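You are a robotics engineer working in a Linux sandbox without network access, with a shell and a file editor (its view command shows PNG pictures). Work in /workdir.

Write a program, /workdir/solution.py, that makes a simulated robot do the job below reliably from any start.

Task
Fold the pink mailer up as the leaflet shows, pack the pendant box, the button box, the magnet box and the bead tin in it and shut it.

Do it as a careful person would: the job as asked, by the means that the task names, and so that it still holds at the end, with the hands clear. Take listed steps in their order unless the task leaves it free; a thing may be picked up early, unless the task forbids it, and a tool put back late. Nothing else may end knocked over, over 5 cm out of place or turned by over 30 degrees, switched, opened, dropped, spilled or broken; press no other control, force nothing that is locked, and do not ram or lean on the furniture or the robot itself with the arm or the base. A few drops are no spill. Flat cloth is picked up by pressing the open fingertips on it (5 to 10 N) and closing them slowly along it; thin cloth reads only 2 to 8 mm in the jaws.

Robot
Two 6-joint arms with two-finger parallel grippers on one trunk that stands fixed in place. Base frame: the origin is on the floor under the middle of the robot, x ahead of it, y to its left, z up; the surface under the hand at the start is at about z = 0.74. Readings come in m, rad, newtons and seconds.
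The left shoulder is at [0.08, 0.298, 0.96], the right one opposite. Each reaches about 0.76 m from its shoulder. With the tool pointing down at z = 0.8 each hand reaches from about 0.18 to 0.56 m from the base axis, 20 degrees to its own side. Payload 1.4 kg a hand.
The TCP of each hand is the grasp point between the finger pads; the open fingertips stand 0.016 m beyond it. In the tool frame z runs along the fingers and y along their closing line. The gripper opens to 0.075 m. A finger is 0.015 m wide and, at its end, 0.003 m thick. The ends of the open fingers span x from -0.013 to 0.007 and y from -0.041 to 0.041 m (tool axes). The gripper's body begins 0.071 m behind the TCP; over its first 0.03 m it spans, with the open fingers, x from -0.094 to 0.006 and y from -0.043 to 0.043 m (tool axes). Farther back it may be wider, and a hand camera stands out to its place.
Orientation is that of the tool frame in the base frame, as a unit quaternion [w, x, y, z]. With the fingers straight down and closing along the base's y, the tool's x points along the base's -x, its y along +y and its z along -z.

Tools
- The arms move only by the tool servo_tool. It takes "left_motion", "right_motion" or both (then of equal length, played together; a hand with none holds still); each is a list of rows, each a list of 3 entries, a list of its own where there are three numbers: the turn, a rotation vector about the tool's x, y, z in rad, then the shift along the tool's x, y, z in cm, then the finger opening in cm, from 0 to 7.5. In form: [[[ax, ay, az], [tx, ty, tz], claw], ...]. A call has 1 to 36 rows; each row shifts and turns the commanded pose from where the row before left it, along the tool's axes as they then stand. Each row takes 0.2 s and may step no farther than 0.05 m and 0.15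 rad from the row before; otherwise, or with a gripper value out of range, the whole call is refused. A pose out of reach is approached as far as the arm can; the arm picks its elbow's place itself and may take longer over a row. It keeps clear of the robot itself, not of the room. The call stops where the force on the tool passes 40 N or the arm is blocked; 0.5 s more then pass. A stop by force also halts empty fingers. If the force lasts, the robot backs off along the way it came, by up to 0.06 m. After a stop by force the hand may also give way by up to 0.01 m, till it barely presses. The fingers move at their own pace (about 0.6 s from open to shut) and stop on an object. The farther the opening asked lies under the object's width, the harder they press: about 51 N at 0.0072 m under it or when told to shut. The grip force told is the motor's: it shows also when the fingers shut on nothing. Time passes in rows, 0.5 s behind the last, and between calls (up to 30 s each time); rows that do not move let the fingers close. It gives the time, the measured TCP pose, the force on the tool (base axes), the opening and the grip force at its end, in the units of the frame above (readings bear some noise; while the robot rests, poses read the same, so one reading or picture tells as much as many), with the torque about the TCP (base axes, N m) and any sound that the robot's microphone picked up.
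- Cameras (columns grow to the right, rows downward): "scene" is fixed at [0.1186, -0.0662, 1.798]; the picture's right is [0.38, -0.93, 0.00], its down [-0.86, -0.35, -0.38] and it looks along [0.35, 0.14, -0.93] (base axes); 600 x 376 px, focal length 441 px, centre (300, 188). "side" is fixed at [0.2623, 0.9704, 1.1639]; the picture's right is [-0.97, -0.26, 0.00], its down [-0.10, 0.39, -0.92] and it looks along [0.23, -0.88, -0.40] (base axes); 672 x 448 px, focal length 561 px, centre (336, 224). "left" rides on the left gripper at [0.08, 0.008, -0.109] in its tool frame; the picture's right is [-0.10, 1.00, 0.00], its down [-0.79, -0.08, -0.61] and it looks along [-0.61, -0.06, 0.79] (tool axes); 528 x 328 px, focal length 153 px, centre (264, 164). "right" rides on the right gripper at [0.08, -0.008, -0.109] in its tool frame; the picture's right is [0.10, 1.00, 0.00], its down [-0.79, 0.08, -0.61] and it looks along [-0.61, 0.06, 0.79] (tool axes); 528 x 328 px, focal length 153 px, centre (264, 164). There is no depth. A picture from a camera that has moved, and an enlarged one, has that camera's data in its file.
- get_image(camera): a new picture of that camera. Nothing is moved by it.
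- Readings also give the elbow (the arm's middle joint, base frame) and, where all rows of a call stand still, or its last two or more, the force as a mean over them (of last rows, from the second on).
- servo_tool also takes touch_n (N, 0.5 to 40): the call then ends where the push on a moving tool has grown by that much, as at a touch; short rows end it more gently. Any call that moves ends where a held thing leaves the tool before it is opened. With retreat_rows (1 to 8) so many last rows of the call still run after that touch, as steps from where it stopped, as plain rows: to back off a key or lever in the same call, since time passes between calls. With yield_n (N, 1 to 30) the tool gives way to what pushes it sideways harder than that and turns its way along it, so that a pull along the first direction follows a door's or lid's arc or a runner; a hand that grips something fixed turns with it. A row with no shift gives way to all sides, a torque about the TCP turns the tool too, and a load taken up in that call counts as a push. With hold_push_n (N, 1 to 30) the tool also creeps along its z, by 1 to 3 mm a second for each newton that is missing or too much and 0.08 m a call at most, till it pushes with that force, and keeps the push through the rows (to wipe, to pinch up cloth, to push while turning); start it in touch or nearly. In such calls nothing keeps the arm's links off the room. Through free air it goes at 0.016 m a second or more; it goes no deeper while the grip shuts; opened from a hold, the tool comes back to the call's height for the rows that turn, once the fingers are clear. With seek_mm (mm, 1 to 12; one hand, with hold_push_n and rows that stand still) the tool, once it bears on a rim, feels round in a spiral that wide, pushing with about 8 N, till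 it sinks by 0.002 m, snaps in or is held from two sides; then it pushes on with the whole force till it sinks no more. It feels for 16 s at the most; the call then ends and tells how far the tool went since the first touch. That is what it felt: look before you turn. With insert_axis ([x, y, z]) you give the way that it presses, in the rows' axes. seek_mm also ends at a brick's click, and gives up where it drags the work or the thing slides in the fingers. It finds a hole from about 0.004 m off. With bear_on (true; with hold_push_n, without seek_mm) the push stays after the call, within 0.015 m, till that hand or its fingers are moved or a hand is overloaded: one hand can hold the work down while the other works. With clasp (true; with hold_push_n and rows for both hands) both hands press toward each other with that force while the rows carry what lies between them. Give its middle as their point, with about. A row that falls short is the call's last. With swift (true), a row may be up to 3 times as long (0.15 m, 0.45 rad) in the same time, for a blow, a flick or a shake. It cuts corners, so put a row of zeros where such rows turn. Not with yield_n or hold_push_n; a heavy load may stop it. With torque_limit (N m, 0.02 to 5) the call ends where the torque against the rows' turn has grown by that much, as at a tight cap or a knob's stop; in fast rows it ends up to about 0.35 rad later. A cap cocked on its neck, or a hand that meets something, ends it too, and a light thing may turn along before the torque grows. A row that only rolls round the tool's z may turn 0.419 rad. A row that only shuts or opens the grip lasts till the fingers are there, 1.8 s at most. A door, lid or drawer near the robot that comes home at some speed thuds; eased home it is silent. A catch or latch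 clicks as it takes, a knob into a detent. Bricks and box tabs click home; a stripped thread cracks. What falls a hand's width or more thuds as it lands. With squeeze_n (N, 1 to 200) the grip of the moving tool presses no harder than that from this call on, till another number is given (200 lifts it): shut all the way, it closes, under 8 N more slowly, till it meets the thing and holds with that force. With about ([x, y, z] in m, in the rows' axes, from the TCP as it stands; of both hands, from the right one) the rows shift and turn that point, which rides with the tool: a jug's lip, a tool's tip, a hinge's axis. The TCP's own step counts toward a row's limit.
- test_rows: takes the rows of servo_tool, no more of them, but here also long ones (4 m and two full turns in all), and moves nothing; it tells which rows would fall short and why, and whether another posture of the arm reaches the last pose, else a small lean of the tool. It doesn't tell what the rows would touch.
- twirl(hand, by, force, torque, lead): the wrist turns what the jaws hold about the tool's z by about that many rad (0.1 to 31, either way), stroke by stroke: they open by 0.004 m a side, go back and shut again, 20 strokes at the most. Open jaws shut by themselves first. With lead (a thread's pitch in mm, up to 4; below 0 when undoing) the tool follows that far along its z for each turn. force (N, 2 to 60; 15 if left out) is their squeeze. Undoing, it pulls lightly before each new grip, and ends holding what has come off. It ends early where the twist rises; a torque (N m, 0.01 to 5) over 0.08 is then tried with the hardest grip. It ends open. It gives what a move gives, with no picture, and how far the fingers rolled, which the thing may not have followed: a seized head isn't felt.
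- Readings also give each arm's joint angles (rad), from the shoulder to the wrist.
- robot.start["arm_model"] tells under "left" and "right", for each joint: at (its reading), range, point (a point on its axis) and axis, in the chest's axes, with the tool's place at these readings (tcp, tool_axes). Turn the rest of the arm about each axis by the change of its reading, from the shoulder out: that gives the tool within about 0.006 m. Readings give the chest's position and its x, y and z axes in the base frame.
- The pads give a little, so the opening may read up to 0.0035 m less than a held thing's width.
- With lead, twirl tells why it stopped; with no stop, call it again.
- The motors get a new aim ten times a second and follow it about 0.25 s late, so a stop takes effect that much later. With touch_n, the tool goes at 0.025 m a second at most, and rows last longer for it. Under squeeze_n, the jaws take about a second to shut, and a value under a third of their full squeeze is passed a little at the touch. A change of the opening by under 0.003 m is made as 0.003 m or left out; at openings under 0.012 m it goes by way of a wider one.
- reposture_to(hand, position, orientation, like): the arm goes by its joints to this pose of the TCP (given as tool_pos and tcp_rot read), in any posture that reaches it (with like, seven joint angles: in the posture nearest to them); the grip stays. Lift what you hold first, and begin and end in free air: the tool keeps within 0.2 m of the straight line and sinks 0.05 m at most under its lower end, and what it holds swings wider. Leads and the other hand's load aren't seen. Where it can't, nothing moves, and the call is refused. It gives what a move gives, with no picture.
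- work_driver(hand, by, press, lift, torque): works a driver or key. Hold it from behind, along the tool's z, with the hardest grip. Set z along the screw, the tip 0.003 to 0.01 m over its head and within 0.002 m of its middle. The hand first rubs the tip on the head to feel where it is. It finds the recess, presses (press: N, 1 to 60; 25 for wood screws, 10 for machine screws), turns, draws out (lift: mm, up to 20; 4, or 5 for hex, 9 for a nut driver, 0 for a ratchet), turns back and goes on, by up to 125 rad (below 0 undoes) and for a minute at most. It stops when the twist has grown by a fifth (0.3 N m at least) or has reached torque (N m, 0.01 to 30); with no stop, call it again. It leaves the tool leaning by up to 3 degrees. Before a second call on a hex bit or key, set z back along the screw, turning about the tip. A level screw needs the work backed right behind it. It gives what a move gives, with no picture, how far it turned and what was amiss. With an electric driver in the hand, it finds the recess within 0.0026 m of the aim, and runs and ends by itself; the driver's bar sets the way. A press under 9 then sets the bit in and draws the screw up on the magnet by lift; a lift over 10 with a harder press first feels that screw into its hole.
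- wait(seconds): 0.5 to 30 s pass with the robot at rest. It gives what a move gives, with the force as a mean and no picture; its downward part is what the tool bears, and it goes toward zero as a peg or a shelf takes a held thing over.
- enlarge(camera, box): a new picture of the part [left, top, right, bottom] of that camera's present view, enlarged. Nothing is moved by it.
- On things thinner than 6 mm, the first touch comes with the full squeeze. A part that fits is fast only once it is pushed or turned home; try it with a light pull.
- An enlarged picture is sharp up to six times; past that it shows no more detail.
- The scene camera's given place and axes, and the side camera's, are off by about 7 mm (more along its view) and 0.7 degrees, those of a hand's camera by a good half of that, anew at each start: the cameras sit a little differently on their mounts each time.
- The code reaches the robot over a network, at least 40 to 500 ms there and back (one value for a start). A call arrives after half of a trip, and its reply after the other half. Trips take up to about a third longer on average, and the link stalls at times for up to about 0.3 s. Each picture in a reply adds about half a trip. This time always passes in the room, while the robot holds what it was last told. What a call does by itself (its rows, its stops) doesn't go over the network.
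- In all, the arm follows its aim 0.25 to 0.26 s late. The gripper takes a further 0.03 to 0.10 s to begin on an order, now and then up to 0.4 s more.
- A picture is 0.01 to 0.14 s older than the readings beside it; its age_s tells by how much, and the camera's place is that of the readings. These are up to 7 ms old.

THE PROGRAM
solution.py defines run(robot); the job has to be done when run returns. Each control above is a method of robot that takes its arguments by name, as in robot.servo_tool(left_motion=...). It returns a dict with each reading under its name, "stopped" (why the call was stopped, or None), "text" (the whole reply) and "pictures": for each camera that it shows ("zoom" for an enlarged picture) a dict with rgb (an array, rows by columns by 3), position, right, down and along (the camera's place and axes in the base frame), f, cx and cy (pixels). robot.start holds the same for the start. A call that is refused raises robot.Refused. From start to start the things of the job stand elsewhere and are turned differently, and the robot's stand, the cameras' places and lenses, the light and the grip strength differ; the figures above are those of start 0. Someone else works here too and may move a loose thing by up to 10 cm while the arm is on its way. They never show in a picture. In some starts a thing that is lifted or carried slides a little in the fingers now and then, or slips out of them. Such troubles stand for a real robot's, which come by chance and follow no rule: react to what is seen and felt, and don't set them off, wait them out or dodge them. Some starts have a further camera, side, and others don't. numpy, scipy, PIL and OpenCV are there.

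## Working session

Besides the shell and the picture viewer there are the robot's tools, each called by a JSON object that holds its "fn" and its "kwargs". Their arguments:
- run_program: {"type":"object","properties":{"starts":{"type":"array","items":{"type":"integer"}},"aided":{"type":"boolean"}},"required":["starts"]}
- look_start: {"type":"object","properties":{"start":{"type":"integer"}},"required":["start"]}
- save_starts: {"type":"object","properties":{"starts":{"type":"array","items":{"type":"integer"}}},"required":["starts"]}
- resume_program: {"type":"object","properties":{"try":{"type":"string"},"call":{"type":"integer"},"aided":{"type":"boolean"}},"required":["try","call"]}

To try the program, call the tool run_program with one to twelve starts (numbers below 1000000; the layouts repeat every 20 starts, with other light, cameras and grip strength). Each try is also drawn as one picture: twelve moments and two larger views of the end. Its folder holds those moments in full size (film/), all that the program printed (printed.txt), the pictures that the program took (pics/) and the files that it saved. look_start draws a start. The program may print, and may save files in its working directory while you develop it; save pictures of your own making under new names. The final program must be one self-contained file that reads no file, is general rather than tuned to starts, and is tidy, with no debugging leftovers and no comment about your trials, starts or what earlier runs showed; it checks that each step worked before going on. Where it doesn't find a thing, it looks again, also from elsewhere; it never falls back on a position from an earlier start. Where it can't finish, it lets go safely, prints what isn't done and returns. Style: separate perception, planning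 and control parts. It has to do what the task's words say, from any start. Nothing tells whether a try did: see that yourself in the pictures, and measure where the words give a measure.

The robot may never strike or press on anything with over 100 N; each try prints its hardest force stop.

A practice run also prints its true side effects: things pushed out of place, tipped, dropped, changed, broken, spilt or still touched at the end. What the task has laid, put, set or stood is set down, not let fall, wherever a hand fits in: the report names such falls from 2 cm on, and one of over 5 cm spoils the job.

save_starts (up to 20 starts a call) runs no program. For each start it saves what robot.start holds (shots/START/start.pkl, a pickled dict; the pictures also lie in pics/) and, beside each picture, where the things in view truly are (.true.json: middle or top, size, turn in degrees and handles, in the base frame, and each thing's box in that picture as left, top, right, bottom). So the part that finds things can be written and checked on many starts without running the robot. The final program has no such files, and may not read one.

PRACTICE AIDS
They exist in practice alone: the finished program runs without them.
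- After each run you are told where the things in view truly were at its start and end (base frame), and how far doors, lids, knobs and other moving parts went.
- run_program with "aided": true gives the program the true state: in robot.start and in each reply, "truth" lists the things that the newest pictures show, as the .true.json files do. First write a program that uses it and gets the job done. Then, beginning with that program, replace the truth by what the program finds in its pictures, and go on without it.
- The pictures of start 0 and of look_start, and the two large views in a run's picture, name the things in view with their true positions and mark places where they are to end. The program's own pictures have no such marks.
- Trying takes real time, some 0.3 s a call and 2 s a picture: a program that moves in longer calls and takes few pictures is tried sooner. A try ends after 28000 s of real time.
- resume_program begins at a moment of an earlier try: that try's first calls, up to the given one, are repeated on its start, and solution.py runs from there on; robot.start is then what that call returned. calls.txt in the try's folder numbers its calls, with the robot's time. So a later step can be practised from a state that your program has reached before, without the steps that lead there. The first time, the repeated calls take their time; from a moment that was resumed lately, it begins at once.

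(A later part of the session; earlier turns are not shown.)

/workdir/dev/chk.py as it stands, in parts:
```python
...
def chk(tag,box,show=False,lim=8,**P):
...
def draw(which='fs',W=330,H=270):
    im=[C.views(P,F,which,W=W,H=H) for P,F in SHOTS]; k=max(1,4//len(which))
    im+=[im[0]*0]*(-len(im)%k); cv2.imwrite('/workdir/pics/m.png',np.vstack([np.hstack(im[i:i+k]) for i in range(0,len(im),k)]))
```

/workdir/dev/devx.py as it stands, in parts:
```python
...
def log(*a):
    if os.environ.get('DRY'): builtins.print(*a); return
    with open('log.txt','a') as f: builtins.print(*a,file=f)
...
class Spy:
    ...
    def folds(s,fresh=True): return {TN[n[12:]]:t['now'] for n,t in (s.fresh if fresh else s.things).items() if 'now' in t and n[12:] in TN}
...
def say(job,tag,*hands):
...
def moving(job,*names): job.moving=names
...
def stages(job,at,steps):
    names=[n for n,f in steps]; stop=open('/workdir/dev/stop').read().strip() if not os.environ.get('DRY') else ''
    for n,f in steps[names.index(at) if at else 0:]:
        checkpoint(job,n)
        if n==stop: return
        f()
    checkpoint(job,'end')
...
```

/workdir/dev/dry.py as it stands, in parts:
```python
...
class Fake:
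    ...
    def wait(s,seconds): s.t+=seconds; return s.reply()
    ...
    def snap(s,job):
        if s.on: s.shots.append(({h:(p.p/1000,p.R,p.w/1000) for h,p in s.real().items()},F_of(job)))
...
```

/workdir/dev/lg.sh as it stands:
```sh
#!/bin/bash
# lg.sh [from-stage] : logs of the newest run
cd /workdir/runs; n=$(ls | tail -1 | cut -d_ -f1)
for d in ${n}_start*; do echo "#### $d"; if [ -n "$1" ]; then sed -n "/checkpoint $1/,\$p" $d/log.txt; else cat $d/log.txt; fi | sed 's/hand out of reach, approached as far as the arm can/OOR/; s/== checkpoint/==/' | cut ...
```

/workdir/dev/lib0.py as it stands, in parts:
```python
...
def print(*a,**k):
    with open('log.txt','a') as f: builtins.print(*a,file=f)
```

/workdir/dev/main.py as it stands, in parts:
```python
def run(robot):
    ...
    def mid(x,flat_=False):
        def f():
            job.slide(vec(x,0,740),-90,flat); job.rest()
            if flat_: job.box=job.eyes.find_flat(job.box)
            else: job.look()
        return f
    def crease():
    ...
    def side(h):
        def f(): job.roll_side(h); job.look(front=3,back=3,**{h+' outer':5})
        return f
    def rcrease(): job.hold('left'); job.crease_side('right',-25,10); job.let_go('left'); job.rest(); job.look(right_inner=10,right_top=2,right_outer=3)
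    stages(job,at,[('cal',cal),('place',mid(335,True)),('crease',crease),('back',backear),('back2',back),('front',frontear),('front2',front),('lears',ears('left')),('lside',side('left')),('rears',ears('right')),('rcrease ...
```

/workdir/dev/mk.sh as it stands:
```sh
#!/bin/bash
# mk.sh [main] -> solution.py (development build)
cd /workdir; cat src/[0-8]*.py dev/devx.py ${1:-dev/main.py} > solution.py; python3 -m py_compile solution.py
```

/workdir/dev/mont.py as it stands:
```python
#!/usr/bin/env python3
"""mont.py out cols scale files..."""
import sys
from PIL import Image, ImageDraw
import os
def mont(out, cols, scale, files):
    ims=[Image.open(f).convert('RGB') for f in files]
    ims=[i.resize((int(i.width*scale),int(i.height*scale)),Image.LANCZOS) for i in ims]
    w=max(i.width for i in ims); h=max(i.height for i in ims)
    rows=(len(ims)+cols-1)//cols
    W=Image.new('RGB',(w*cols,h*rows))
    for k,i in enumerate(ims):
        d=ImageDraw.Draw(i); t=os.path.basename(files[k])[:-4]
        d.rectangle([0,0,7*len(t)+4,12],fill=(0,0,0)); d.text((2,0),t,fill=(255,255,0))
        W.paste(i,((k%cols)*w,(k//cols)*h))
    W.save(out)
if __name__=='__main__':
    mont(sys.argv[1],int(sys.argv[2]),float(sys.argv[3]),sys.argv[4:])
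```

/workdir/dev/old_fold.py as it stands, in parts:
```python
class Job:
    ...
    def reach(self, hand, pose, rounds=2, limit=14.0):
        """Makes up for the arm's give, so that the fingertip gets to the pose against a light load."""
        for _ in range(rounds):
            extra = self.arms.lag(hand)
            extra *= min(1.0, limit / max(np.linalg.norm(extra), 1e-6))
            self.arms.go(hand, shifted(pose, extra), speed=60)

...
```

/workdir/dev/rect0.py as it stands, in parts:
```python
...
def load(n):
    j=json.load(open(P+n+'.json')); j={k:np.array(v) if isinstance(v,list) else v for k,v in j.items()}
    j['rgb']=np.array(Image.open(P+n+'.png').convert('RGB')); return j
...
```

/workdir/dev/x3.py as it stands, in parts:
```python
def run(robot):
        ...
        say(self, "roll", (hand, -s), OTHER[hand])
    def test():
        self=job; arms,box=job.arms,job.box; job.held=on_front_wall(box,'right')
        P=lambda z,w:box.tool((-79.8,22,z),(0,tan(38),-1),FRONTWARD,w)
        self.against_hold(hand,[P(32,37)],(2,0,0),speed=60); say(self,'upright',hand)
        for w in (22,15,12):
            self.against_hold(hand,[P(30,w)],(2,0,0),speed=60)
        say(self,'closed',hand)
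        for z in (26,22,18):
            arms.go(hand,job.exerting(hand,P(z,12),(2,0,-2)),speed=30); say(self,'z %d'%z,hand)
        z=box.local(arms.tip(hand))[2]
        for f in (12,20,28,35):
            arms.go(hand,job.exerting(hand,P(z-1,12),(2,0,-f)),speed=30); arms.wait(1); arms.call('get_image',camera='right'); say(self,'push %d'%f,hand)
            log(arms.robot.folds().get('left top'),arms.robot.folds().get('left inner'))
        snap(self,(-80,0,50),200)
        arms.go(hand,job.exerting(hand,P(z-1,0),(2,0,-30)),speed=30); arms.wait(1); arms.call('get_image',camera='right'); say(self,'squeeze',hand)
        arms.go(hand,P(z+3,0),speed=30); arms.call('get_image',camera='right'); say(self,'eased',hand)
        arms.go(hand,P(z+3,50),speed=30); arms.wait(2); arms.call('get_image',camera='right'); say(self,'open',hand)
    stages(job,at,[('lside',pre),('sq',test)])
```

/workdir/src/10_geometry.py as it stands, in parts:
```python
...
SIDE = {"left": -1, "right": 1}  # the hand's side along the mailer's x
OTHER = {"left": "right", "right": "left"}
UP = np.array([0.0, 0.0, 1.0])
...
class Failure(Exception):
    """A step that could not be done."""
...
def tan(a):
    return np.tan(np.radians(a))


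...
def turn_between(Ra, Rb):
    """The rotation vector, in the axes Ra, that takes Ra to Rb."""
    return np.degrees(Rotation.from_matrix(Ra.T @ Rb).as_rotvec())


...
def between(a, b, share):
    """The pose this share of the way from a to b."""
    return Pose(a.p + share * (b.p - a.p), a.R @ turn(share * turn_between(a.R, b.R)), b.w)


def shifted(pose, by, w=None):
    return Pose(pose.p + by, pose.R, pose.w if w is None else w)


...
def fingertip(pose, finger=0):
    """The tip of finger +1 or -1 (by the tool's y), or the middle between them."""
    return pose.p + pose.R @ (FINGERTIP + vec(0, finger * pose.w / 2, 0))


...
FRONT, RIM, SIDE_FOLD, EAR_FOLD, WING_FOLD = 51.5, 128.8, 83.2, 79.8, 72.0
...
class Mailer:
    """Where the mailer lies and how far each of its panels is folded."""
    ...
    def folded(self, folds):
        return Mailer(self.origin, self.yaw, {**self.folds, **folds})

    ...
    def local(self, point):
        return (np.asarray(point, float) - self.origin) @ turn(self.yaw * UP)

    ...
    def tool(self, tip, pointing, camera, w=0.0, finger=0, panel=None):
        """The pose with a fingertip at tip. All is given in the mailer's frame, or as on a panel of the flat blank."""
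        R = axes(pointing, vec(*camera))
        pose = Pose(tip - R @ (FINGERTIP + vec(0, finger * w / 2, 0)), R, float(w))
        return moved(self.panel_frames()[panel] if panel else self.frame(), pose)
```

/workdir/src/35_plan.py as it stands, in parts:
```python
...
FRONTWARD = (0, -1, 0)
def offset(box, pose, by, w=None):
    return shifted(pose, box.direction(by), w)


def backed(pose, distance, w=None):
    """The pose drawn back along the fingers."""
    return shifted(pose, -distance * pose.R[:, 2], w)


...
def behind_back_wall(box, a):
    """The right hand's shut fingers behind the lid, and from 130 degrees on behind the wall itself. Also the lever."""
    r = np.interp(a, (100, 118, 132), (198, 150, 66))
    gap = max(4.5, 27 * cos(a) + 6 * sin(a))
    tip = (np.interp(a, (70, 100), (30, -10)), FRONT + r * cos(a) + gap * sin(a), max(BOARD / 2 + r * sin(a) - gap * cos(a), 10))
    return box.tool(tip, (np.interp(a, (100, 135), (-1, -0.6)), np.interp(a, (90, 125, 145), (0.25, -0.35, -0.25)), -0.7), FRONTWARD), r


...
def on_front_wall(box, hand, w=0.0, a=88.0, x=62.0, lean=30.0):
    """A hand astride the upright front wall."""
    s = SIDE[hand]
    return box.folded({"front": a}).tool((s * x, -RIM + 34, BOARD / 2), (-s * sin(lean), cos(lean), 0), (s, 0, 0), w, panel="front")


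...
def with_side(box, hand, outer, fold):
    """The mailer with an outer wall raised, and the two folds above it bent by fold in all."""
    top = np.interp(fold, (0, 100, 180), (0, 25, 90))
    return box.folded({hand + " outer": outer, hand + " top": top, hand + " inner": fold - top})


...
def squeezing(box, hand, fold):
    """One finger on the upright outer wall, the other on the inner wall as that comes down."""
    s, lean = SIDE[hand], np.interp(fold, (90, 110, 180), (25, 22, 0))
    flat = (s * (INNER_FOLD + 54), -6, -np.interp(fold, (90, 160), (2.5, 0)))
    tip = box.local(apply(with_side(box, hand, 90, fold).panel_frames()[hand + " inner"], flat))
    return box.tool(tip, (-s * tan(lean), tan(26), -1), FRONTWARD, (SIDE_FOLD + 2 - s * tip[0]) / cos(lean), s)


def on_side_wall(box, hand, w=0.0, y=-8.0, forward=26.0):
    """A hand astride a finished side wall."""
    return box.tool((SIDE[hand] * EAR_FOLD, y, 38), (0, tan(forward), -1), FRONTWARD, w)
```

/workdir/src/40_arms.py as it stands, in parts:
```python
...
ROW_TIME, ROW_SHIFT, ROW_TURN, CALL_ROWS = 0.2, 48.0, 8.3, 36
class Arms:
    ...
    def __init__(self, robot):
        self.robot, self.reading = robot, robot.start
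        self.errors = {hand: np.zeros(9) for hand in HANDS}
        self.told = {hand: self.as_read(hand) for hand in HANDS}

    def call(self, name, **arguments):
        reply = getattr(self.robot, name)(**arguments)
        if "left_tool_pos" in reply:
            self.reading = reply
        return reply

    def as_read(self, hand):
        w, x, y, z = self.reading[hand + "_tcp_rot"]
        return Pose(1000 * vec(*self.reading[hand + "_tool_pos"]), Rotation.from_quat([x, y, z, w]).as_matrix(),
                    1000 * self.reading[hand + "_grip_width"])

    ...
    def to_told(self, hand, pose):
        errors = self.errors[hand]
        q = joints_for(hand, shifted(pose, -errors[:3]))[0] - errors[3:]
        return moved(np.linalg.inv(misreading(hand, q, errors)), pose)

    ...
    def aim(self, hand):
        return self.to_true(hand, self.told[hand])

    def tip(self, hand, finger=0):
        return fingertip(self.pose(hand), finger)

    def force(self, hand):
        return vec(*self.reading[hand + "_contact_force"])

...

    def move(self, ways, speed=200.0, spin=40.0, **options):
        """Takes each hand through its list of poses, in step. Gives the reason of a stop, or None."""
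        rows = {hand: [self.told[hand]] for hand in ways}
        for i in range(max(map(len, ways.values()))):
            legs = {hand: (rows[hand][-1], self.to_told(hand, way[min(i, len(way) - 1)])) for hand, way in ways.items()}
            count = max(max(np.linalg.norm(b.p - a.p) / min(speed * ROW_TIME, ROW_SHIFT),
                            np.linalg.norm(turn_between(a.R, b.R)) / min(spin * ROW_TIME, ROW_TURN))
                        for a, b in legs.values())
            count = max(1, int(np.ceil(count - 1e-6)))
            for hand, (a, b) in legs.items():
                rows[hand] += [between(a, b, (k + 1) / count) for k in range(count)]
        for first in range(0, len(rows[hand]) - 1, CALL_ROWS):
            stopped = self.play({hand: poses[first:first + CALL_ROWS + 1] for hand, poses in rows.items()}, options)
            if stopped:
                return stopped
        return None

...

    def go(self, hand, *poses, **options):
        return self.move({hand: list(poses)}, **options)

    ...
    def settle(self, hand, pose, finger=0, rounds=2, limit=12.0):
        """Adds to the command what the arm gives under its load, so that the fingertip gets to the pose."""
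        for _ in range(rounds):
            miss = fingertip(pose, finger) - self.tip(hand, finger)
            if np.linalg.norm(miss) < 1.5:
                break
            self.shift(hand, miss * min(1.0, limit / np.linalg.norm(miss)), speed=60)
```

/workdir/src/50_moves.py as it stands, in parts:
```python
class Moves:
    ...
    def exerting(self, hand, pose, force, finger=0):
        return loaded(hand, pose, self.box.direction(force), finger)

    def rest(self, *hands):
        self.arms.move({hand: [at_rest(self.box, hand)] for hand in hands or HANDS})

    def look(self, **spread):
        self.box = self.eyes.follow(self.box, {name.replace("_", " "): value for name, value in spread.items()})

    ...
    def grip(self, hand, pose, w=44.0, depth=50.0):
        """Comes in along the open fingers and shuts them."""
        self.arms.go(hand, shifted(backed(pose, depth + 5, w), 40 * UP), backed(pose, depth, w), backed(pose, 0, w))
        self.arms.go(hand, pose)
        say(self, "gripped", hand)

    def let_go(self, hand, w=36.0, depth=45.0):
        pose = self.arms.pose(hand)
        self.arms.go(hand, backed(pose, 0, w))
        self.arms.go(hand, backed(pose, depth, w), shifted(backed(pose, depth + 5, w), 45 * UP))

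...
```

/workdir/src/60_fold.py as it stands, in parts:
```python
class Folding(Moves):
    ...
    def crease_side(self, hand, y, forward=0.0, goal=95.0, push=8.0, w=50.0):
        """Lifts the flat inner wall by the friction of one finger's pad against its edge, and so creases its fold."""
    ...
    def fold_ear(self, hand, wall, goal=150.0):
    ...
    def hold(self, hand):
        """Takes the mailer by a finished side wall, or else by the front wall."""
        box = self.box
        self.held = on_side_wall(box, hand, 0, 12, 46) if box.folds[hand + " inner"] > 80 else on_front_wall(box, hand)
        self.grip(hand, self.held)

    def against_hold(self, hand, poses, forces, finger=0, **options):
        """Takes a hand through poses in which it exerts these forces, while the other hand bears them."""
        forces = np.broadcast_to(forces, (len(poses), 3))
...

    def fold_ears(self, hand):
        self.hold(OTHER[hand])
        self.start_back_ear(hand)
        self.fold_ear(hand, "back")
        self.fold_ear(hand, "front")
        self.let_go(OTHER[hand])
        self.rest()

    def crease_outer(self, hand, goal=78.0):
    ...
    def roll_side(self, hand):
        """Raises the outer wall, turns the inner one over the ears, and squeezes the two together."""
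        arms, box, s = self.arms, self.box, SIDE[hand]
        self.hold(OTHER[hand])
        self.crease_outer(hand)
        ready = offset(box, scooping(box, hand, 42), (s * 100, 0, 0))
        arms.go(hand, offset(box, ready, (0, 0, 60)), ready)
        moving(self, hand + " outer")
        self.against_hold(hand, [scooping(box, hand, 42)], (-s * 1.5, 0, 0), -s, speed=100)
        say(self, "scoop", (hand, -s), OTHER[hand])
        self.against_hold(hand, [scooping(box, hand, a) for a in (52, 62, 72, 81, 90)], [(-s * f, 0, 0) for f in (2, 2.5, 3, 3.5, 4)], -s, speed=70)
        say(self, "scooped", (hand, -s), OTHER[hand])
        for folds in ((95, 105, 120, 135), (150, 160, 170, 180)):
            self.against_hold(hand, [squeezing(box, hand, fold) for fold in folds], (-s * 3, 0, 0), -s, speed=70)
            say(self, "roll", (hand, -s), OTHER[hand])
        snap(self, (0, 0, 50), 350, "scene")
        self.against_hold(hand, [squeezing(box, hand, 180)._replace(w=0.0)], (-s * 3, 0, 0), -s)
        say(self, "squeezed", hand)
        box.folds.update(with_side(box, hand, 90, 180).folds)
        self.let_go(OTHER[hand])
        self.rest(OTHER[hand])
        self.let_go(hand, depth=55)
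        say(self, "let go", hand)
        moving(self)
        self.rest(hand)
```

```bash
cd /workdir; ls runs/038_start16 runs/038_start16/pics | head -80; cat runs/038_start16/log.txt
```

```text
runs/038_start16:
calls.txt
ck_146_sq_t284.20.pkl
ck_174_end_t322.40.pkl
film
film.png
log.txt
pics
printed.txt
solution.py

runs/038_start16/pics:
197_right.json
197_right.png
201_right.json
201_right.png
204_right.json
204_right.png
207_right.json
207_right.png
208_zoom.json
208_zoom.png
212_right.json
212_right.png
214_right.json
214_right.png
217_right.json
217_right.png
resumed at sq 146
== checkpoint sq call 146 t284
147 t286 upright |l -69,25,35 lag -3,-1,-1 F 0,-1,1 w37 |box -3,3,4 -1 t2 | LI=135 LFE=90 FW=86
   [148] stopped in row 1 (left hand): the held thing left the tool; the commanded pose is now the measured one
   [149] stopped in row 1 (left hand): the held thing left the tool; the commanded pose is now the measured one
150 t290 closed |l -75,24,31 lag 3,0,1 F -1,0,1 w11 |box 0,2,3 -1 t1 | LI=122 LT=55
151 t291 z 26 |l -74,24,29 lag 1,-4,-5 F -1,-1,4 w10 |box 1,2,2 -1 t1 | LT=57
152 t292 z 22 |l -74,24,26 lag 1,-5,-6 F -2,-1,7 w10 |box 1,3,2 -1 t1 | LI=120
153 t293 z 18 |l -73,25,25 lag -1,-6,-8 F -2,-3,9 w10 |box 4,5,2 -1 t1 | LI=113 LT=66
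156 t297 push 12 |l -74,23,23 lag -10,-27,-17 F 2,2,11 w10 |box 3,5,2 -1 t1 | LI=110 LT=69
69.2 109.9
159 t301 push 20 |l -75,18,19 lag -18,-41,-24 F 0,2,20 w10 |box 3,4,2 -1 t1 | 
69.3 109.8
162 t305 push 28 |l -75,15,16 lag -26,-58,-31 F 1,5,23 w10 |box 3,4,2 -1 t1 | 
69.4 109.7
165 t309 push 35 |l -77,12,12 lag -33,-72,-34 F 3,8,26 w10 |box 3,3,2 -1 t1 | 
69.4 109.6
169 t313 squeeze |l -78,12,14 lag -27,-60,-31 F 1,6,24 w9 |box 2,2,2 -1 t1 | LT=71
171 t317 eased |l -79,20,26 lag 0,2,1 F -1,-1,0 w9 |box -1,0,3 -0 t1 | 
174 t322 open |l -77,24,28 lag -3,-2,-1 F 1,-1,-1 w50 |box -2,0,3 -0 t1 | LO=89 LI=100 LT=57
== checkpoint end call 174 t322
```

```bash
cd /workdir; python3 dev/mont.py pics/m.png 2 1.2 runs/038_start16/pics/207_right.png runs/038_start16/pics/208_zoom.png runs/038_start16/pics/214_right.png runs/038_start16/pics/217_right.png; python3 - <<'E'
import json
t=json.load(open('shots/16/pics/'+[f for f in __import__('os').listdir('shots/16/pics') if 'scene' in f and 'true' in f][0]))
for x in t['things']:
    print(x)
E
```

```text
{'name': 'pink mailer', 'centre': [0.384, 0.004, 0.741], 'size': [0.166, 0.103, 0.003], 'yaw': -94.0, 'tilt': 0, 'foot_top_z': [0.74, 0.743], 'box': [259, 181, 336, 243]}
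{'name': 'pendant box', 'centre': [0.564, 0.199, 0.748], 'size': [0.064, 0.046, 0.016], 'yaw': 64.0, 'tilt': 0, 'foot_top_z': [0.74, 0.755], 'box': [233, 110, 262, 139]}
{'name': 'pink mailer inside', 'top': [0.388, 0.003, 0.743], 'size': [0.122, 0.076], 'yaw': -94.0}
{'name': 'button box', 'centre': [0.535, 0.317, 0.748], 'size': [0.058, 0.044, 0.016], 'yaw': 130.0, 'tilt': 0, 'foot_top_z': [0.74, 0.755], 'box': [188, 109, 215, 133]}
{'name': 'magnet box', 'centre': [0.49, -0.245, 0.748], 'size': [0.05, 0.05, 0.016], 'yaw': 169.0, 'tilt': 0, 'foot_top_z': [0.74, 0.755], 'box': [391, 187, 419, 214]}
{'name': 'bead tin', 'centre': [0.35, -0.351, 0.748], 'size': [0.048, 0.048, 0.016], 'yaw': 58.0, 'tilt': 0, 'foot_top_z': [0.74, 0.756], 'box': [423, 258, 444, 278]}
{'name': 'pink mailer left inner wall', 'centre': [0.396, 0.208, 0.741], 'handles': [[0.398, 0.238, 0.741]], 'moves': 'turns', 'axis': [1.0, -0.06, 0.0], 'pivot': [0.394, 0.17, 0.741], 'now': 0.0, 'shut_open': [90.0, 0.0], 'box': [202, 162, 244, 206]}
{'name': 'pink mailer left wall top', 'centre': [0.394, 0.167, 0.741], 'moves': 'turns', 'axis': [1.0, -0.06, 0.0], 'pivot': [0.394, 0.164, 0.741], 'now': 0.0, 'shut_open': [90.0, 0.0], 'box': [229, 171, 246, 206]}
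{'name': 'pink mailer right inner wall', 'centre': [0.371, -0.201, 0.741], 'handles': [[0.369, -0.231, 0.741]], 'moves': 'turns', 'axis': [-1.0, 0.06, 0.0], 'pivot': [0.373, -0.163, 0.741], 'now': 0.0, 'shut_open': [90.0, 0.0], 'box': [354, 217, 395, 264]}
{'name': 'pink mailer left front ear', 'centre': [0.302, 0.112, 0.741], 'handles': [[0.306, 0.128, 0.741]], 'moves': 'turns', 'axis': [1.0, -0.06, 0.0], 'pivot': [0.298, 0.089, 0.741], 'now': -0.0, 'shut_open': [90.0, 0.0], 'box': [234, 214, 260, 247]}
{'name': 'pink mailer left outer wall', 'centre': [0.391, 0.125, 0.741], 'moves': 'turns', 'axis': [1.0, -0.06, 0.0], 'pivot': [0.389, 0.087, 0.741], 'now': -0.0, 'shut_open': [90.0, 0.0], 'box': [230, 170, 274, 219]}
{'name': 'pink mailer right wall top', 'centre': [0.374, -0.16, 0.741], 'moves': 'turns', 'axis': [-1.0, 0.06, 0.0], 'pivot': [0.374, -0.156, 0.741], 'now': 0.0, 'shut_open': [90.0, 0.0], 'box': [352, 217, 367, 254]}
```

View /workdir/pics/m.png

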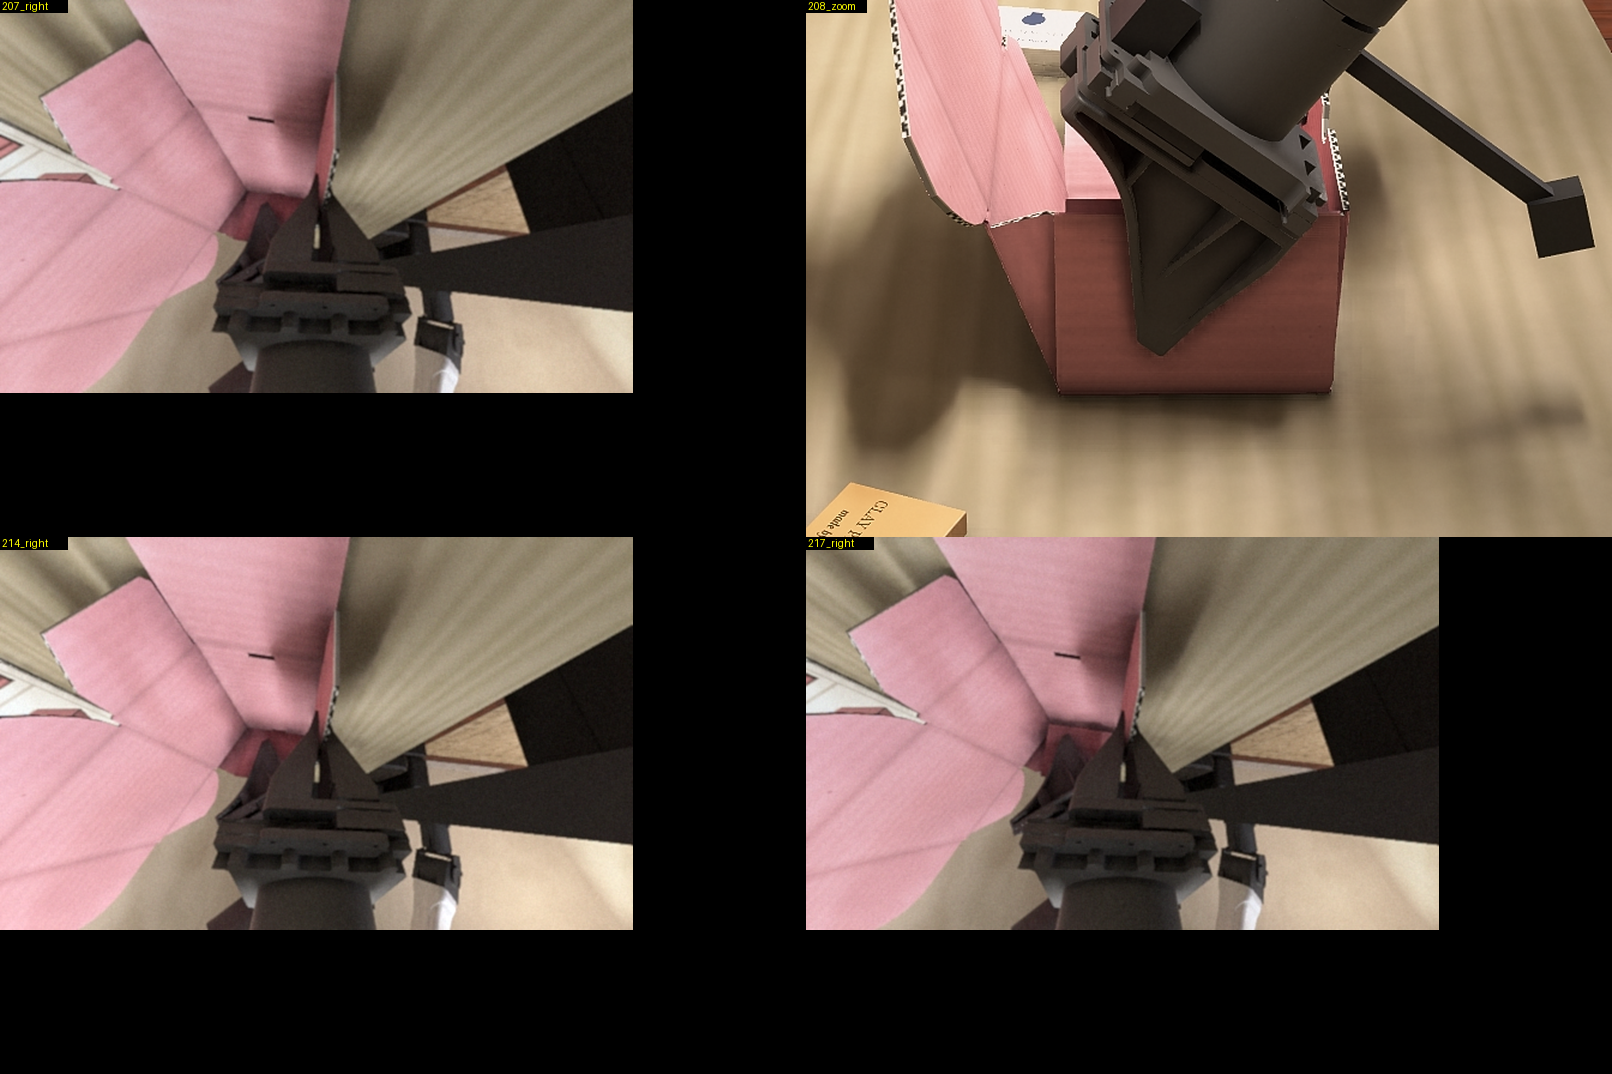

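```bash
cd /workdir; python3 - <<'E'
import re
s=open('src/40_arms.py').read()
a=s.index('    def move(self, ways'); b=s.index('    def go(self')
new='''    def move(self, ways, speed=200.0, spin=40.0, carrying=False, **options):
        """Takes each hand through its list of poses, in step. Gives the reason of a stop, or None.

        The robot stops when a thing leaves the fingers. Unless they are carrying it, the move then goes on."""
        count = max(map(len, ways.values()))
        ahead = [{hand: self.to_told(hand, way[min(i, len(way) - 1)]) for hand, way in ways.items()} for i in range(count)]
        for _ in range(30):
            rows = [{hand: self.told[hand] for hand in ways}]
            for goal in ahead:
                legs = {hand: (rows[-1][hand], goal[hand]) for hand in ways}
                count = max(max(np.linalg.norm(b.p - a.p) / min(speed * ROW_TIME, ROW_SHIFT),
                                np.linalg.norm(turn_between(a.R, b.R)) / min(spin * ROW_TIME, ROW_TURN)) for a, b in legs.values())
                count = max(1, int(np.ceil(count - 1e-3)))
                rows += [{hand: between(a, b, (k + 1) / count) for hand, (a, b) in legs.items()} for k in range(count)]
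            stopped, last = self.play(rows[:CALL_ROWS + 1], options)
            ahead = rows[last + (not stopped):]
            if not ahead or stopped and (carrying or "left the tool" not in stopped):
                break
        return stopped

    def play(self, rows, options):
        """One call. Gives the reason of a stop, and the last row that was begun."""
        ways = {hand: [row[hand] for row in rows] for hand in rows[0]}
        motions = {hand + "_motion": [[np.radians(turn_between(a.R, b.R)).tolist(), (a.R.T @ (b.p - a.p) / 10).tolist(),
                                       float(np.clip(b.w / 10, 0, 7.5))] for a, b in zip(way, way[1:])] for hand, way in ways.items()}
        reply = self.call("servo_tool", **motions, **options)
        short = re.search(r"hand out of reach.*", reply["text"])
        stopped = reply["stopped"] or (short and short.group(0))
        row = re.search(r"row (\\d+)", stopped or "")
        last = min(int(row.group(1)), len(rows) - 1) if row else len(rows) - 1
        for hand, way in ways.items():
            a, b, now = way[last - 1], way[last], self.as_read(hand)
            step = b.p - a.p
            if "now the measured one" in (stopped or "") or hand + " hand out of reach" in reply["text"]:
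                self.told[hand] = now._replace(w=b.w)
            elif stopped and step @ step > 1e-6:
                self.told[hand] = b._replace(p=a.p + step * ((now.p - a.p) @ step) / (step @ step))
            else:
                self.told[hand] = b
        return stopped, last

'''
open('src/40_arms.py','w').write(s[:a]+new+s[b:])
E
dev/mk.sh
cat > /tmp/c1.py <<'E'
import sys; sys.path.insert(0,'/workdir/dev')
from chk import *
box=Mailer((445,0,740),-90,{'front':86,'back':88,'left front ear':90,'left back ear':90,'left outer':90,'left top':70,'left inner':110})
L=box.tool((-79.8,14,22),(0,tan(38),-1),FRONTWARD,11)
for a in (60,68,78,88):
    b=box.folded({'back':a})
    R=b.tool((60,51.5+55,-5),(-1,-0.75,0.35),(0,0,1),0,panel='back')
    chk(a,b,left=L,right=R,show=a==88)
draw('fst')
E
python3 /tmp/c1.py
```

```text
60 |l LFE:f+=4 LBE:f+=4 LOW:f+=1 LWT:f+=1 LIW:f-=1 LFE:tool=10 LOW:tool=8 LWT:tool=5 LIW:tool=4 |r IK-66(J4) low6 RBE:f+=-2 RBE:tool=-2 RLW:tool=8 ROW:tool=2 RWT:tool=4 RIW:tool=9
68 |l LFE:f+=4 LBE:f+=4 LOW:f+=1 LWT:f+=1 LIW:f-=1 LFE:tool=10 LOW:tool=8 LWT:tool=5 LIW:tool=4 |r IK-53(J4) low17 RBE:f+=-10 RBE:tool=4 RLW:tool=-9
78 |l LFE:f+=4 LBE:f+=4 LOW:f+=1 LWT:f+=1 LIW:f-=1 LFE:tool=10 LOW:tool=8 LWT:tool=5 LIW:tool=4 |r IK-36(J4) RBE:f+=-7 RLW:f+=-7 RLW:tool=-9
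88 |l LFE:f+=4 LBE:f+=4 LOW:f+=1 LWT:f+=1 LIW:f-=1 LFE:tool=10 LOW:tool=8 LWT:tool=5 LIW:tool=4 |r IK-17(J4) BW:f+=-3 RBE:f-=-8 RLW:f+=-11 RLW:tool=-6
```

View /workdir/pics/m.png

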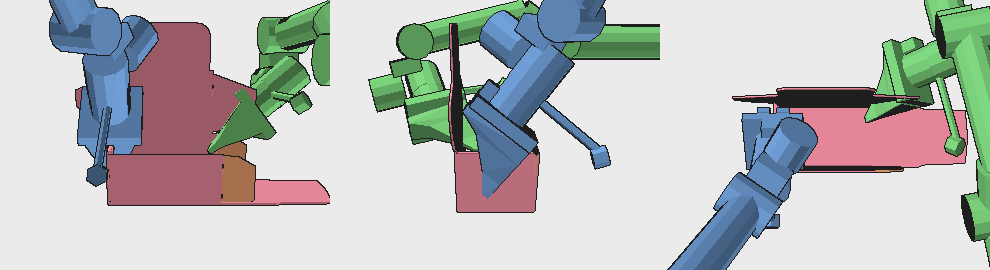

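```bash
cd /workdir; cat > /tmp/c1.py <<'E'
import sys; sys.path.insert(0,'/workdir/dev')
from chk import *
box=Mailer((445,0,740),-90,{'front':86,'back':88,'left front ear':90,'left back ear':90,'left outer':90,'left top':70,'left inner':110})
L=box.tool((-79.8,14,22),(0,tan(38),-1),FRONTWARD,11)
for a in (60,68,78,88,96):
    b=box.folded({'back':a})
    R=offset(b,behind_back_wall(b,a)[0],(20 if a<80 else 50,0,0))
    chk(a,b,left=L,right=R,show=a==88)
print('wing pinch')
for a in (68,78,88):
    b=box.folded({'back':a})
    R=b.tool((105,190,1.5),(-1,-0.3,0),(0,1,0),0,panel='right wing')
    chk(a,b,left=L,right=R,show=a==88)
draw('fst')
E
python3 /tmp/c1.py
```

```text
60 |l LFE:f+=4 LBE:f+=4 LOW:f+=1 LWT:f+=1 LIW:f-=1 LFE:tool=10 LOW:tool=8 LWT:tool=5 LIW:tool=4 |r IK-4(J3) TF:f+=-3
68 |l LFE:f+=4 LBE:f+=4 LOW:f+=1 LWT:f+=1 LIW:f-=1 LFE:tool=10 LOW:tool=8 LWT:tool=5 LIW:tool=4 |r IK8(J5) TF:f+=-2
78 |l LFE:f+=4 LBE:f+=4 LOW:f+=1 LWT:f+=1 LIW:f-=1 LFE:tool=10 LOW:tool=8 LWT:tool=5 LIW:tool=4 |r TF:f+=-7
88 |l LFE:f+=4 LBE:f+=4 LOW:f+=1 LWT:f+=1 LIW:f-=1 LFE:tool=10 LOW:tool=8 LWT:tool=5 LIW:tool=4 |r TF:f+=-3
96 |l L:f-=-6 LFE:f+=4 LBE:f+=4 LLW:f+=-5 LOW:f+=1 LWT:f+=1 LIW:f-=1 L:tool=1 TF:j4=3 LFE:tool=10 LLW:tool=1 LOW:tool=8 LWT:tool=5 LIW:tool=4 |r TF:f-=-4
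wing pinch
68 |l LFE:f+=4 LBE:f+=4 LOW:f+=1 LWT:f+=1 LIW:f-=1 LFE:tool=10 LOW:tool=8 LWT:tool=5 LIW:tool=4 |r IK10(J4) RLW:f+=-2
78 |l LFE:f+=4 LBE:f+=4 LOW:f+=1 LWT:f+=1 LIW:f-=1 LFE:tool=10 LOW:tool=8 LWT:tool=5 LIW:tool=4 |r IK15(J5) RLW:f+=-2
88 |l LFE:f+=4 LBE:f+=4 LOW:f+=1 LWT:f+=1 LIW:f-=1 LFE:tool=10 LOW:tool=8 LWT:tool=5 LIW:tool=4 |r IK15(J5) RLW:f+=-2
```

View /workdir/pics/m.png

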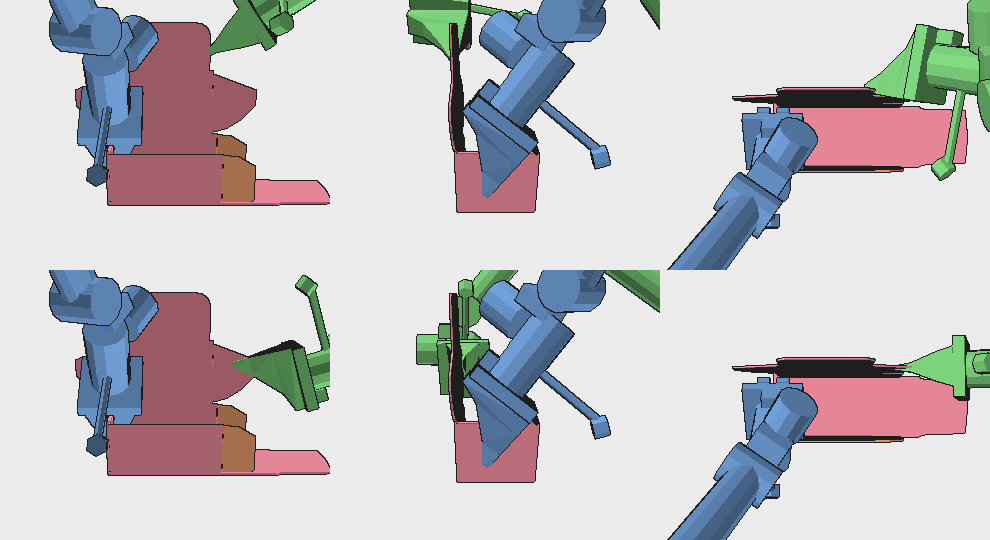

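```bash
cd /workdir; python3 - <<'E'
s=open('dev/x3.py').read()
a=s.index("    def test():"); b=s.index("    stages(job")
s=s[:a]+'''    def test():
        self=job; arms,box=job.arms,job.box; job.held=on_front_wall(box,'right')
        P=lambda z,w:box.tool((-79.8,14,z),(0,tan(38),-1),FRONTWARD,w)
        W=lambda a,w=0:box.folded({'back':a}).tool((105,190,1.5),(-1,-0.3,0),(0,1,0),w,panel='right wing')
        T=lambda tag:(arms.call('get_image',camera='right'),say(self,tag,hand,'right'),log({short(k):v for k,v in arms.robot.folds().items() if k in('left top','left inner','left outer','back','front','lid','left back ear','left front ear')}))
        self.against_hold(hand,[P(34,37),P(34,18)],(2,0,0),speed=60); say(self,'upright',hand)
        self.let_go('right')
        arms.go('right',offset(box,backed(W(70,60),70),(0,-40,40)),backed(W(70,60),55),W(70,60)); arms.go('right',W(70)); T('wing')
        arms.go('right',W(76),W(82),W(88),W(91),speed=80); arms.settle('right',W(91)); T('raised')
        snap(self,(-80,0,50),250)
        arms.go(hand,P(32,12),speed=30); T('closed')
        for z in (26,20):
            arms.go(hand,job.exerting(hand,P(z,12),(0,0,-2)),speed=30); T('z %d'%z)
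        for f in (8,14,20):
            z=box.local(arms.tip(hand))[2]
            arms.go(hand,shifted(job.exerting(hand,P(z-1,12),(0,0,0)),-f/1.3*UP),speed=30); arms.wait(1); T('push %d'%f)
        snap(self,(-80,0,50),250)
        z=box.local(arms.tip(hand))[2]
        arms.go(hand,arms.aim(hand)._replace(w=0),speed=30); arms.wait(1); T('squeeze')
        arms.go(hand,P(z+5,0),speed=30); T('eased')
        arms.go(hand,P(z+5,50),speed=30); arms.wait(2); T('open')
'''+s[b:]
open('dev/x3.py','w').write(s)
E
echo end > dev/stop; dev/mk.sh dev/x3.py
```

```text
(no output)
```

{"fn": "resume_program", "kwargs": {"try": "037_start16", "call": 146, "aided": true}}

```text
start 16: the program ran to its end; ended at 327 s after 36 calls; force stops 0; side effects: order box left roll is still touched; picture: runs/039_start16/film.png
truly, at the start (base frame, m): pink mailer middle [0.384, 0.004, 0.741], turned -94.0 degrees; pendant box middle [0.564, 0.199, 0.748], turned 64.0 degrees; pink mailer inside top [0.388, 0.003, 0.743], turned -94.0 degrees; button box middle [0.535, 0.317, 0.748], turned 130.0 degrees; magnet box middle [0.49, -0.245, 0.748], turned 169.0 degrees; bead tin middle [0.35, -0.351, 0.748], turned 58.0 degrees; pink mailer left inner wall middle [0.396, 0.208, 0.741], turned to 0.0 degrees (shut 90.0, open 0.0); pink mailer left wall top middle [0.394, 0.167, 0.741], turned to 0.0 degrees (shut 90.0, open 0.0); pink mailer right inner wall middle [0.371, -0.201, 0.741], turned to 0.0 degrees (shut 90.0, open 0.0); pink mailer left front ear middle [0.302, 0.112, 0.741], turned to -0.0 degrees (shut 90.0, open 0.0); pink mailer left outer wall middle [0.391, 0.125, 0.741], turned to -0.0 degrees (shut 90.0, open 0.0); pink mailer right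 wall top middle [0.374, -0.16, 0.741], turned to 0.0 degrees (shut 90.0, open 0.0)
truly, at the end (base frame, m): pink mailer middle [0.438, 0.01, 0.742], turned -95.0 degrees; pendant box middle [0.564, 0.199, 0.748], turned 64.0 degrees; pink mailer inside top [0.442, 0.009, 0.743], turned -95.0 degrees; button box middle [0.535, 0.317, 0.748], turned 130.0 degrees; magnet box middle [0.506, -0.248, 0.748], turned 166.0 degrees; bead tin middle [0.35, -0.351, 0.748], turned 58.0 degrees; pink mailer left inner wall middle [0.444, 0.086, 0.781], turned to 89.3 degrees (shut 90.0, open 0.0); pink mailer left outer wall middle [0.445, 0.093, 0.78], turned to 89.6 degrees (shut 90.0, open 0.0); pink mailer left front ear middle [0.415, 0.092, 0.779], turned to 89.4 degrees (shut 90.0, open 0.0); pink mailer left back ear middle [0.488, 0.086, 0.784], turned to 89.3 degrees (shut 90.0, open 0.0); pink mailer left wall top middle [0.445, 0.09, 0.819], turned to 90.2 degrees (shut 90.0, open 0.0); pink mailer right lid wing middle [0.525, -0.098, 0.859], turned to 0.1 degrees (shut 90.0, open 0.0); pink mailer front wall middle [0.386, 0.014, 0.78], turned to 88.5 degrees (shut 90.0, open 0.0); pink mailer back wall middle [0.503, 0.004, 0.778], turned to 69.5 degrees (shut 90.0, open 0.0); pink mailer left lid wing middle [0.541, 0.102, 0.859], turned to 0.9 degrees (shut 90.0, open 0.0); pink mailer right back ear middle [0.495, -0.098, 0.776], turned to -3.6 degrees (shut 90.0, open 0.0)
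truly, parts that move: pink mailer left inner wall turns from 90 (shut) to 0 (open) degrees: 0 at the start, 0 to 129.5 on the way, 89.3 at the end; pink mailer left wall top turns from 90 (shut) to 0 (open) degrees: 0 at the start, 0 to 91.4 on the way, 90.2 at the end; pink mailer right inner wall turns from 90 (shut) to 0 (open) degrees: 0 at the start, 0 to 0 on the way, 0 at the end; pink mailer left front ear turns from 90 (shut) to 0 (open) degrees: -0 at the start, -0 to 92.8 on the way, 89.4 at the end; pink mailer left outer wall turns from 90 (shut) to 0 (open) degrees: -0 at the start, -0 to 90.4 on the way, 89.6 at the end; pink mailer right wall top turns from 90 (shut) to 0 (open) degrees: 0 at the start, 0 to 0 on the way, 0 at the end; pink mailer right front ear turns from 90 (shut) to 0 (open) degrees: -1.9 at the start, -1.9 to -1.8 on the way, -1.8 at the end; pink mailer left back ear turns from 90 (shut) to 0 (open) degrees: 89.9 at the start, 89.3 to 90 on the way, 89.3 at the end
```

```bash
cd /workdir; dev/lg.sh
```

```text
#### 039_start16
resumed at sq 146
== sq call 146 t284
   [147] stopped in row 3 (left hand): the held thing left the tool; the commanded pose is now the measured one
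148 t288 upright |l -73,15,35 lag 2,0,1 F -1,0,0 w18 |box -1,3,4 -1 t2 | LI=126 LFE=90 LT=44 FW=86
   [151] right OOR: row 9 (row 9: joint 6 at its end (1 is at the shoulder); short by 0.005 m and 0.07 rad)
   [152] right OOR: row 1 (row 1: joint 6 at its end (1 is at the shoulder); short by 0.008 m and 0.122 rad)
153 t296 wing |l -73,15,35 lag 1,0,1 F -1,0,0 w17 |r 117,5,159 lag 0,0,0 F 1,0,1 |box -1,3,4 -1 t2 | 
{'LI': 125.1, 'LO': 90.3, 'LFE': 90.0, 'LT': 44.8, 'LBE': 90.0, 'FW': 85.7, 'BW': 69.4}
   [154] right OOR: row 1 (row 1: joint 6 at its end (1 is at the shoulder); short by 0.007 m and 0.122 rad)
157 t299 raised |l -73,15,35 lag 1,0,1 F 0,0,0 w17 |r 111,25,149 lag 1,1,0 F 0,-1,0 |box 0,2,4 -1 t2 | 
{'LI': 125.0, 'LO': 90.3, 'LFE': 90.0, 'LT': 44.9, 'LBE': 90.0, 'FW': 85.7, 'BW': 69.4}
160 t302 closed |l -79,14,33 lag -1,0,-1 F -1,-1,1 w13 |r 111,25,149 lag 1,1,0 F 0,-1,0 |box -2,1,1 -1 t0 | LI=122 LT=54
{'LI': 122.5, 'LO': 90.4, 'LFE': 90.0, 'LT': 54.4, 'LBE': 90.0, 'FW': 85.7, 'BW': 69.5}
162 t304 z 26 |l -80,14,26 lag -2,-5,-4 F -1,-2,2 w11 |r 111,25,149 lag 1,1,0 F 0,-1,0 |box -3,1,1 -1 t0 | LI=121 LT=57
{'LO': 90.3, 'LI': 120.8, 'LFE': 90.0, 'LBE': 90.0, 'LT': 57.0, 'FW': 85.7, 'BW': 69.5}
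164 t306 z 20 |l -81,14,23 lag -1,-5,-7 F -1,-5,13 w11 |r 111,26,149 lag 1,1,0 F 0,0,0 |box -3,1,2 -1 t0 | LI=111 LT=69
{'LO': 89.9, 'LI': 110.6, 'LFE': 89.5, 'LBE': 89.5, 'LT': 68.6, 'FW': 85.5, 'BW': 69.5}
   [165] heard: click
167 t309 push 8 |l -80,18,22 lag 0,-4,-6 F -1,-3,14 w10 |r 111,26,149 lag 1,0,0 F 0,-1,0 |box -1,2,1 -2 t0 | LI=94 LT=86 FW=88
{'LO': 89.7, 'LI': 94.0, 'LFE': 89.5, 'LBE': 89.4, 'LT': 86.3, 'FW': 88.5, 'BW': 69.5}
170 t312 push 14 |l -80,19,21 lag 0,-5,-10 F -2,-8,24 w11 |r 111,26,149 lag 1,0,0 F 0,-1,0 |box -1,2,1 -2 t0 | LI=89 LT=91
{'LI': 89.0, 'LO': 90.0, 'LFE': 89.6, 'LBE': 89.6, 'LT': 91.1, 'FW': 88.5, 'BW': 69.5}
173 t316 push 20 |l -81,19,16 lag 1,-5,-12 F -3,-11,31 w11 |r 111,26,149 lag 1,0,0 F 0,0,0 |box -1,3,1 -2 t0 | 
{'LI': 89.0, 'LO': 90.3, 'LFE': 89.9, 'LBE': 90.0, 'LT': 91.1, 'FW': 88.5, 'BW': 69.5}
177 t320 squeeze |l -80,20,17 lag 0,-6,-12 F -4,-8,31 w9 |r 111,26,149 lag 1,0,0 F 1,-1,0 |box 0,4,2 -2 t0 | 
{'LO': 90.3, 'LI': 89.0, 'LFE': 89.8, 'LBE': 89.9, 'LT': 91.4, 'FW': 88.5, 'BW': 69.5}
179 t322 eased |l -78,20,24 lag -1,-6,-3 F 0,1,1 w9 |r 110,26,149 lag 1,0,0 F 0,0,1 |box -1,3,2 -2 t0 | 
{'LO': 89.7, 'LI': 89.0, 'LFE': 89.4, 'LBE': 89.3, 'LT': 91.4, 'FW': 88.5, 'BW': 69.5}
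182 t326 open |l -78,17,23 lag -2,-3,-2 F 1,1,1 w50 |r 110,26,149 lag 1,0,0 F 0,1,1 |box -8,-1,2 -4 t0 | 
{'LI': 89.3, 'LO': 89.6, 'LFE': 89.4, 'LBE': 89.3, 'LT': 90.2, 'FW': 88.5, 'BW': 69.5}
== end call 182 t326
```

```bash
cd /workdir
python3 - <<'E'
s=open('src/60_fold.py').read()
a=s.index("        for folds in ((95, 105")
s=s[:a]+'''        self.against_hold(hand, [squeezing(box, hand, fold) for fold in (95, 105, 120, 135, 150, 160)], (-s * 3, 0, 0), -s, speed=70)
        self.against_hold(hand, [on_side_wall(box, hand, w, 14, 38, 34) for w in (26, 16)], (-s * 1, 0, 0), speed=60)
        say(self, "rolled", hand, OTHER[hand])
        box.folds.update(with_side(box, hand, 90, 180).folds)
        self.let_go(OTHER[hand])
        self.rest(OTHER[hand])
        self.lock_side(hand)
        moving(self)

    def lock_side(self, hand):
        """Presses the rolled wall down with the palm, while the fingers keep its tab over the slot."""
        arms, box = self.arms, self.box
        arms.heard = ""
        for squeeze in (5, 8, 3):
            arms.go(hand, on_side_wall(box, hand, 0, 14, 38, 32), squeeze_n=squeeze)
            say(self, "squeezed", hand)
            for z in (20, 14, 9):
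                arms.go(hand, on_side_wall(box, hand, 0, 14, 38, z), speed=30)
                say(self, "z %d" % z, hand)
                if arms.force(hand)[2] > 24:
                    break
            arms.go(hand, on_side_wall(box, hand, 0, 14, 38, 23), on_side_wall(box, hand, 16, 14, 38, 23), speed=40)
            arms.go(hand, on_side_wall(box, hand, 16, 14, 38, 34), speed=40, squeeze_n=200)
            say(self, "eased", hand)
            if "click" in arms.heard:
                return
        raise Failure("the tab of the %s wall did not click home" % hand)
'''
s=s.replace('''        self.held = on_side_wall(box, hand, 0, 12, 46) if box.folds[hand + " inner"] > 80 else on_front_wall(box, hand)
        self.grip(hand, self.held)''','''        self.held = on_side_wall(box, hand, 0, 12, 46) if box.folds[hand + " inner"] > 80 else on_front_wall(box, hand)
        if np.linalg.norm(self.arms.tip(hand) - fingertip(self.held)) > 15:
            self.grip(hand, self.held)
        else:
            self.arms.go(hand, self.held._replace(w=self.arms.aim(hand).w), self.held)''')
s=s.replace('''        self.fold_ear(hand, "front")
        self.let_go(OTHER[hand])
        self.rest()
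''','''        self.fold_ear(hand, "front")
        self.rest(hand)
''')
open('src/60_fold.py','w').write(s)
s=open('src/35_plan.py').read()
s=s.replace("y=-8.0, forward=26.0):","y=-8.0, forward=26.0, z=38.0):").replace("(SIDE[hand] * EAR_FOLD, y, 38)","(SIDE[hand] * EAR_FOLD, y, z)")
open('src/35_plan.py','w').write(s)
s=open('src/40_arms.py').read()
s=s.replace('''        self.robot, self.reading = robot, robot.start
''','''        self.robot, self.reading, self.heard = robot, robot.start, ""
''').replace('''            self.reading = reply
''','''            self.reading = reply
        self.heard += " ".join(re.findall(r"heard: .*", reply["text"]))
''')
open('src/40_arms.py','w').write(s)
s=open('dev/main.py').read()
s=s.replace("def f(): job.roll_side(h); job.look(front=3,back=3,**{h+' outer':5})","""def f():
            job.roll_side(h)
            if h=='left': job.hold(h)
            else: job.let_go(h,depth=55); job.rest(h)
            job.look(front=3,back=8,**{h+' outer':5})""")
s=s.replace("job.crease_side('right',-25,10); job.let_go('left'); job.rest();","job.crease_side('right',-25,10); job.rest('right');")
open('dev/main.py','w').write(s)
E
dev/mk.sh; python3 dev/dry.py 384 4 -94 lside,rears,rcrease,rside 2>&1 | cut -c1-220 | tail -40
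```

```text
{'left': array([0., 0., 0., 0., 0., 0., 0., 0., 0.]), 'right': array([0., 0., 0., 0., 0., 0., 0., 0., 0.])}
== lside t211
  !hold:1065 r FW -6 f+@2/2; r RFE -5 f+@2/2
  !grip:869 l LIW -2 f+@1/1
  !against_hold:1070 l LFE -2 f+@8/9
  !against_hold:1070 l LBE -1 f+@6/6
Traceback (most recent call last):
  File "/workdir/dev/dry.py", line 77, in <module>
    S.run(r); builtins.print('time',round(r.t))
    ~~~~~^^^
  File "/workdir/solution.py", line 1295, in run
    stages(job,at,[('cal',cal),('place',mid(335,True)),('crease',crease),('back',backear),('back2',back),('front',frontear),('front2',front),('lears',ears('left')),('lside',side('left')),('rears',ears('right')),('rcrease
    ~~~~~~^^^^^^^^^^^^^^^^^^^^^^^^^^^^^^^^^^^^^^^^^^^^^^^^^^^^^^^^^^^^^^^^^^^^^^^^^^^^^^^^^^^^^^^^^^^^^^^^^^^^^^^^^^^^^^^^^^^^^^^^^^^^^^^^^^^^^^^^^^^^^^^^^^^^^^^^^^^^^^^^^^^^^^^^^^^^^^^^^^^^^^^^^^^^^^^^^^^^^^^^^^^^^^^^^^
  File "/workdir/solution.py", line 1243, in stages
    f()
    ~^^
  File "/workdir/solution.py", line 1289, in f
    job.roll_side(h)
    ~~~~~~~~~~~~~^^^
  File "/workdir/solution.py", line 1114, in roll_side
    self.lock_side(hand)
    ~~~~~~~~~~~~~~^^^^^^
  File "/workdir/solution.py", line 1134, in lock_side
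    raise Failure("the tab of the %s wall did not click home" % hand)
solution.Failure: the tab of the left wall did not click home
```

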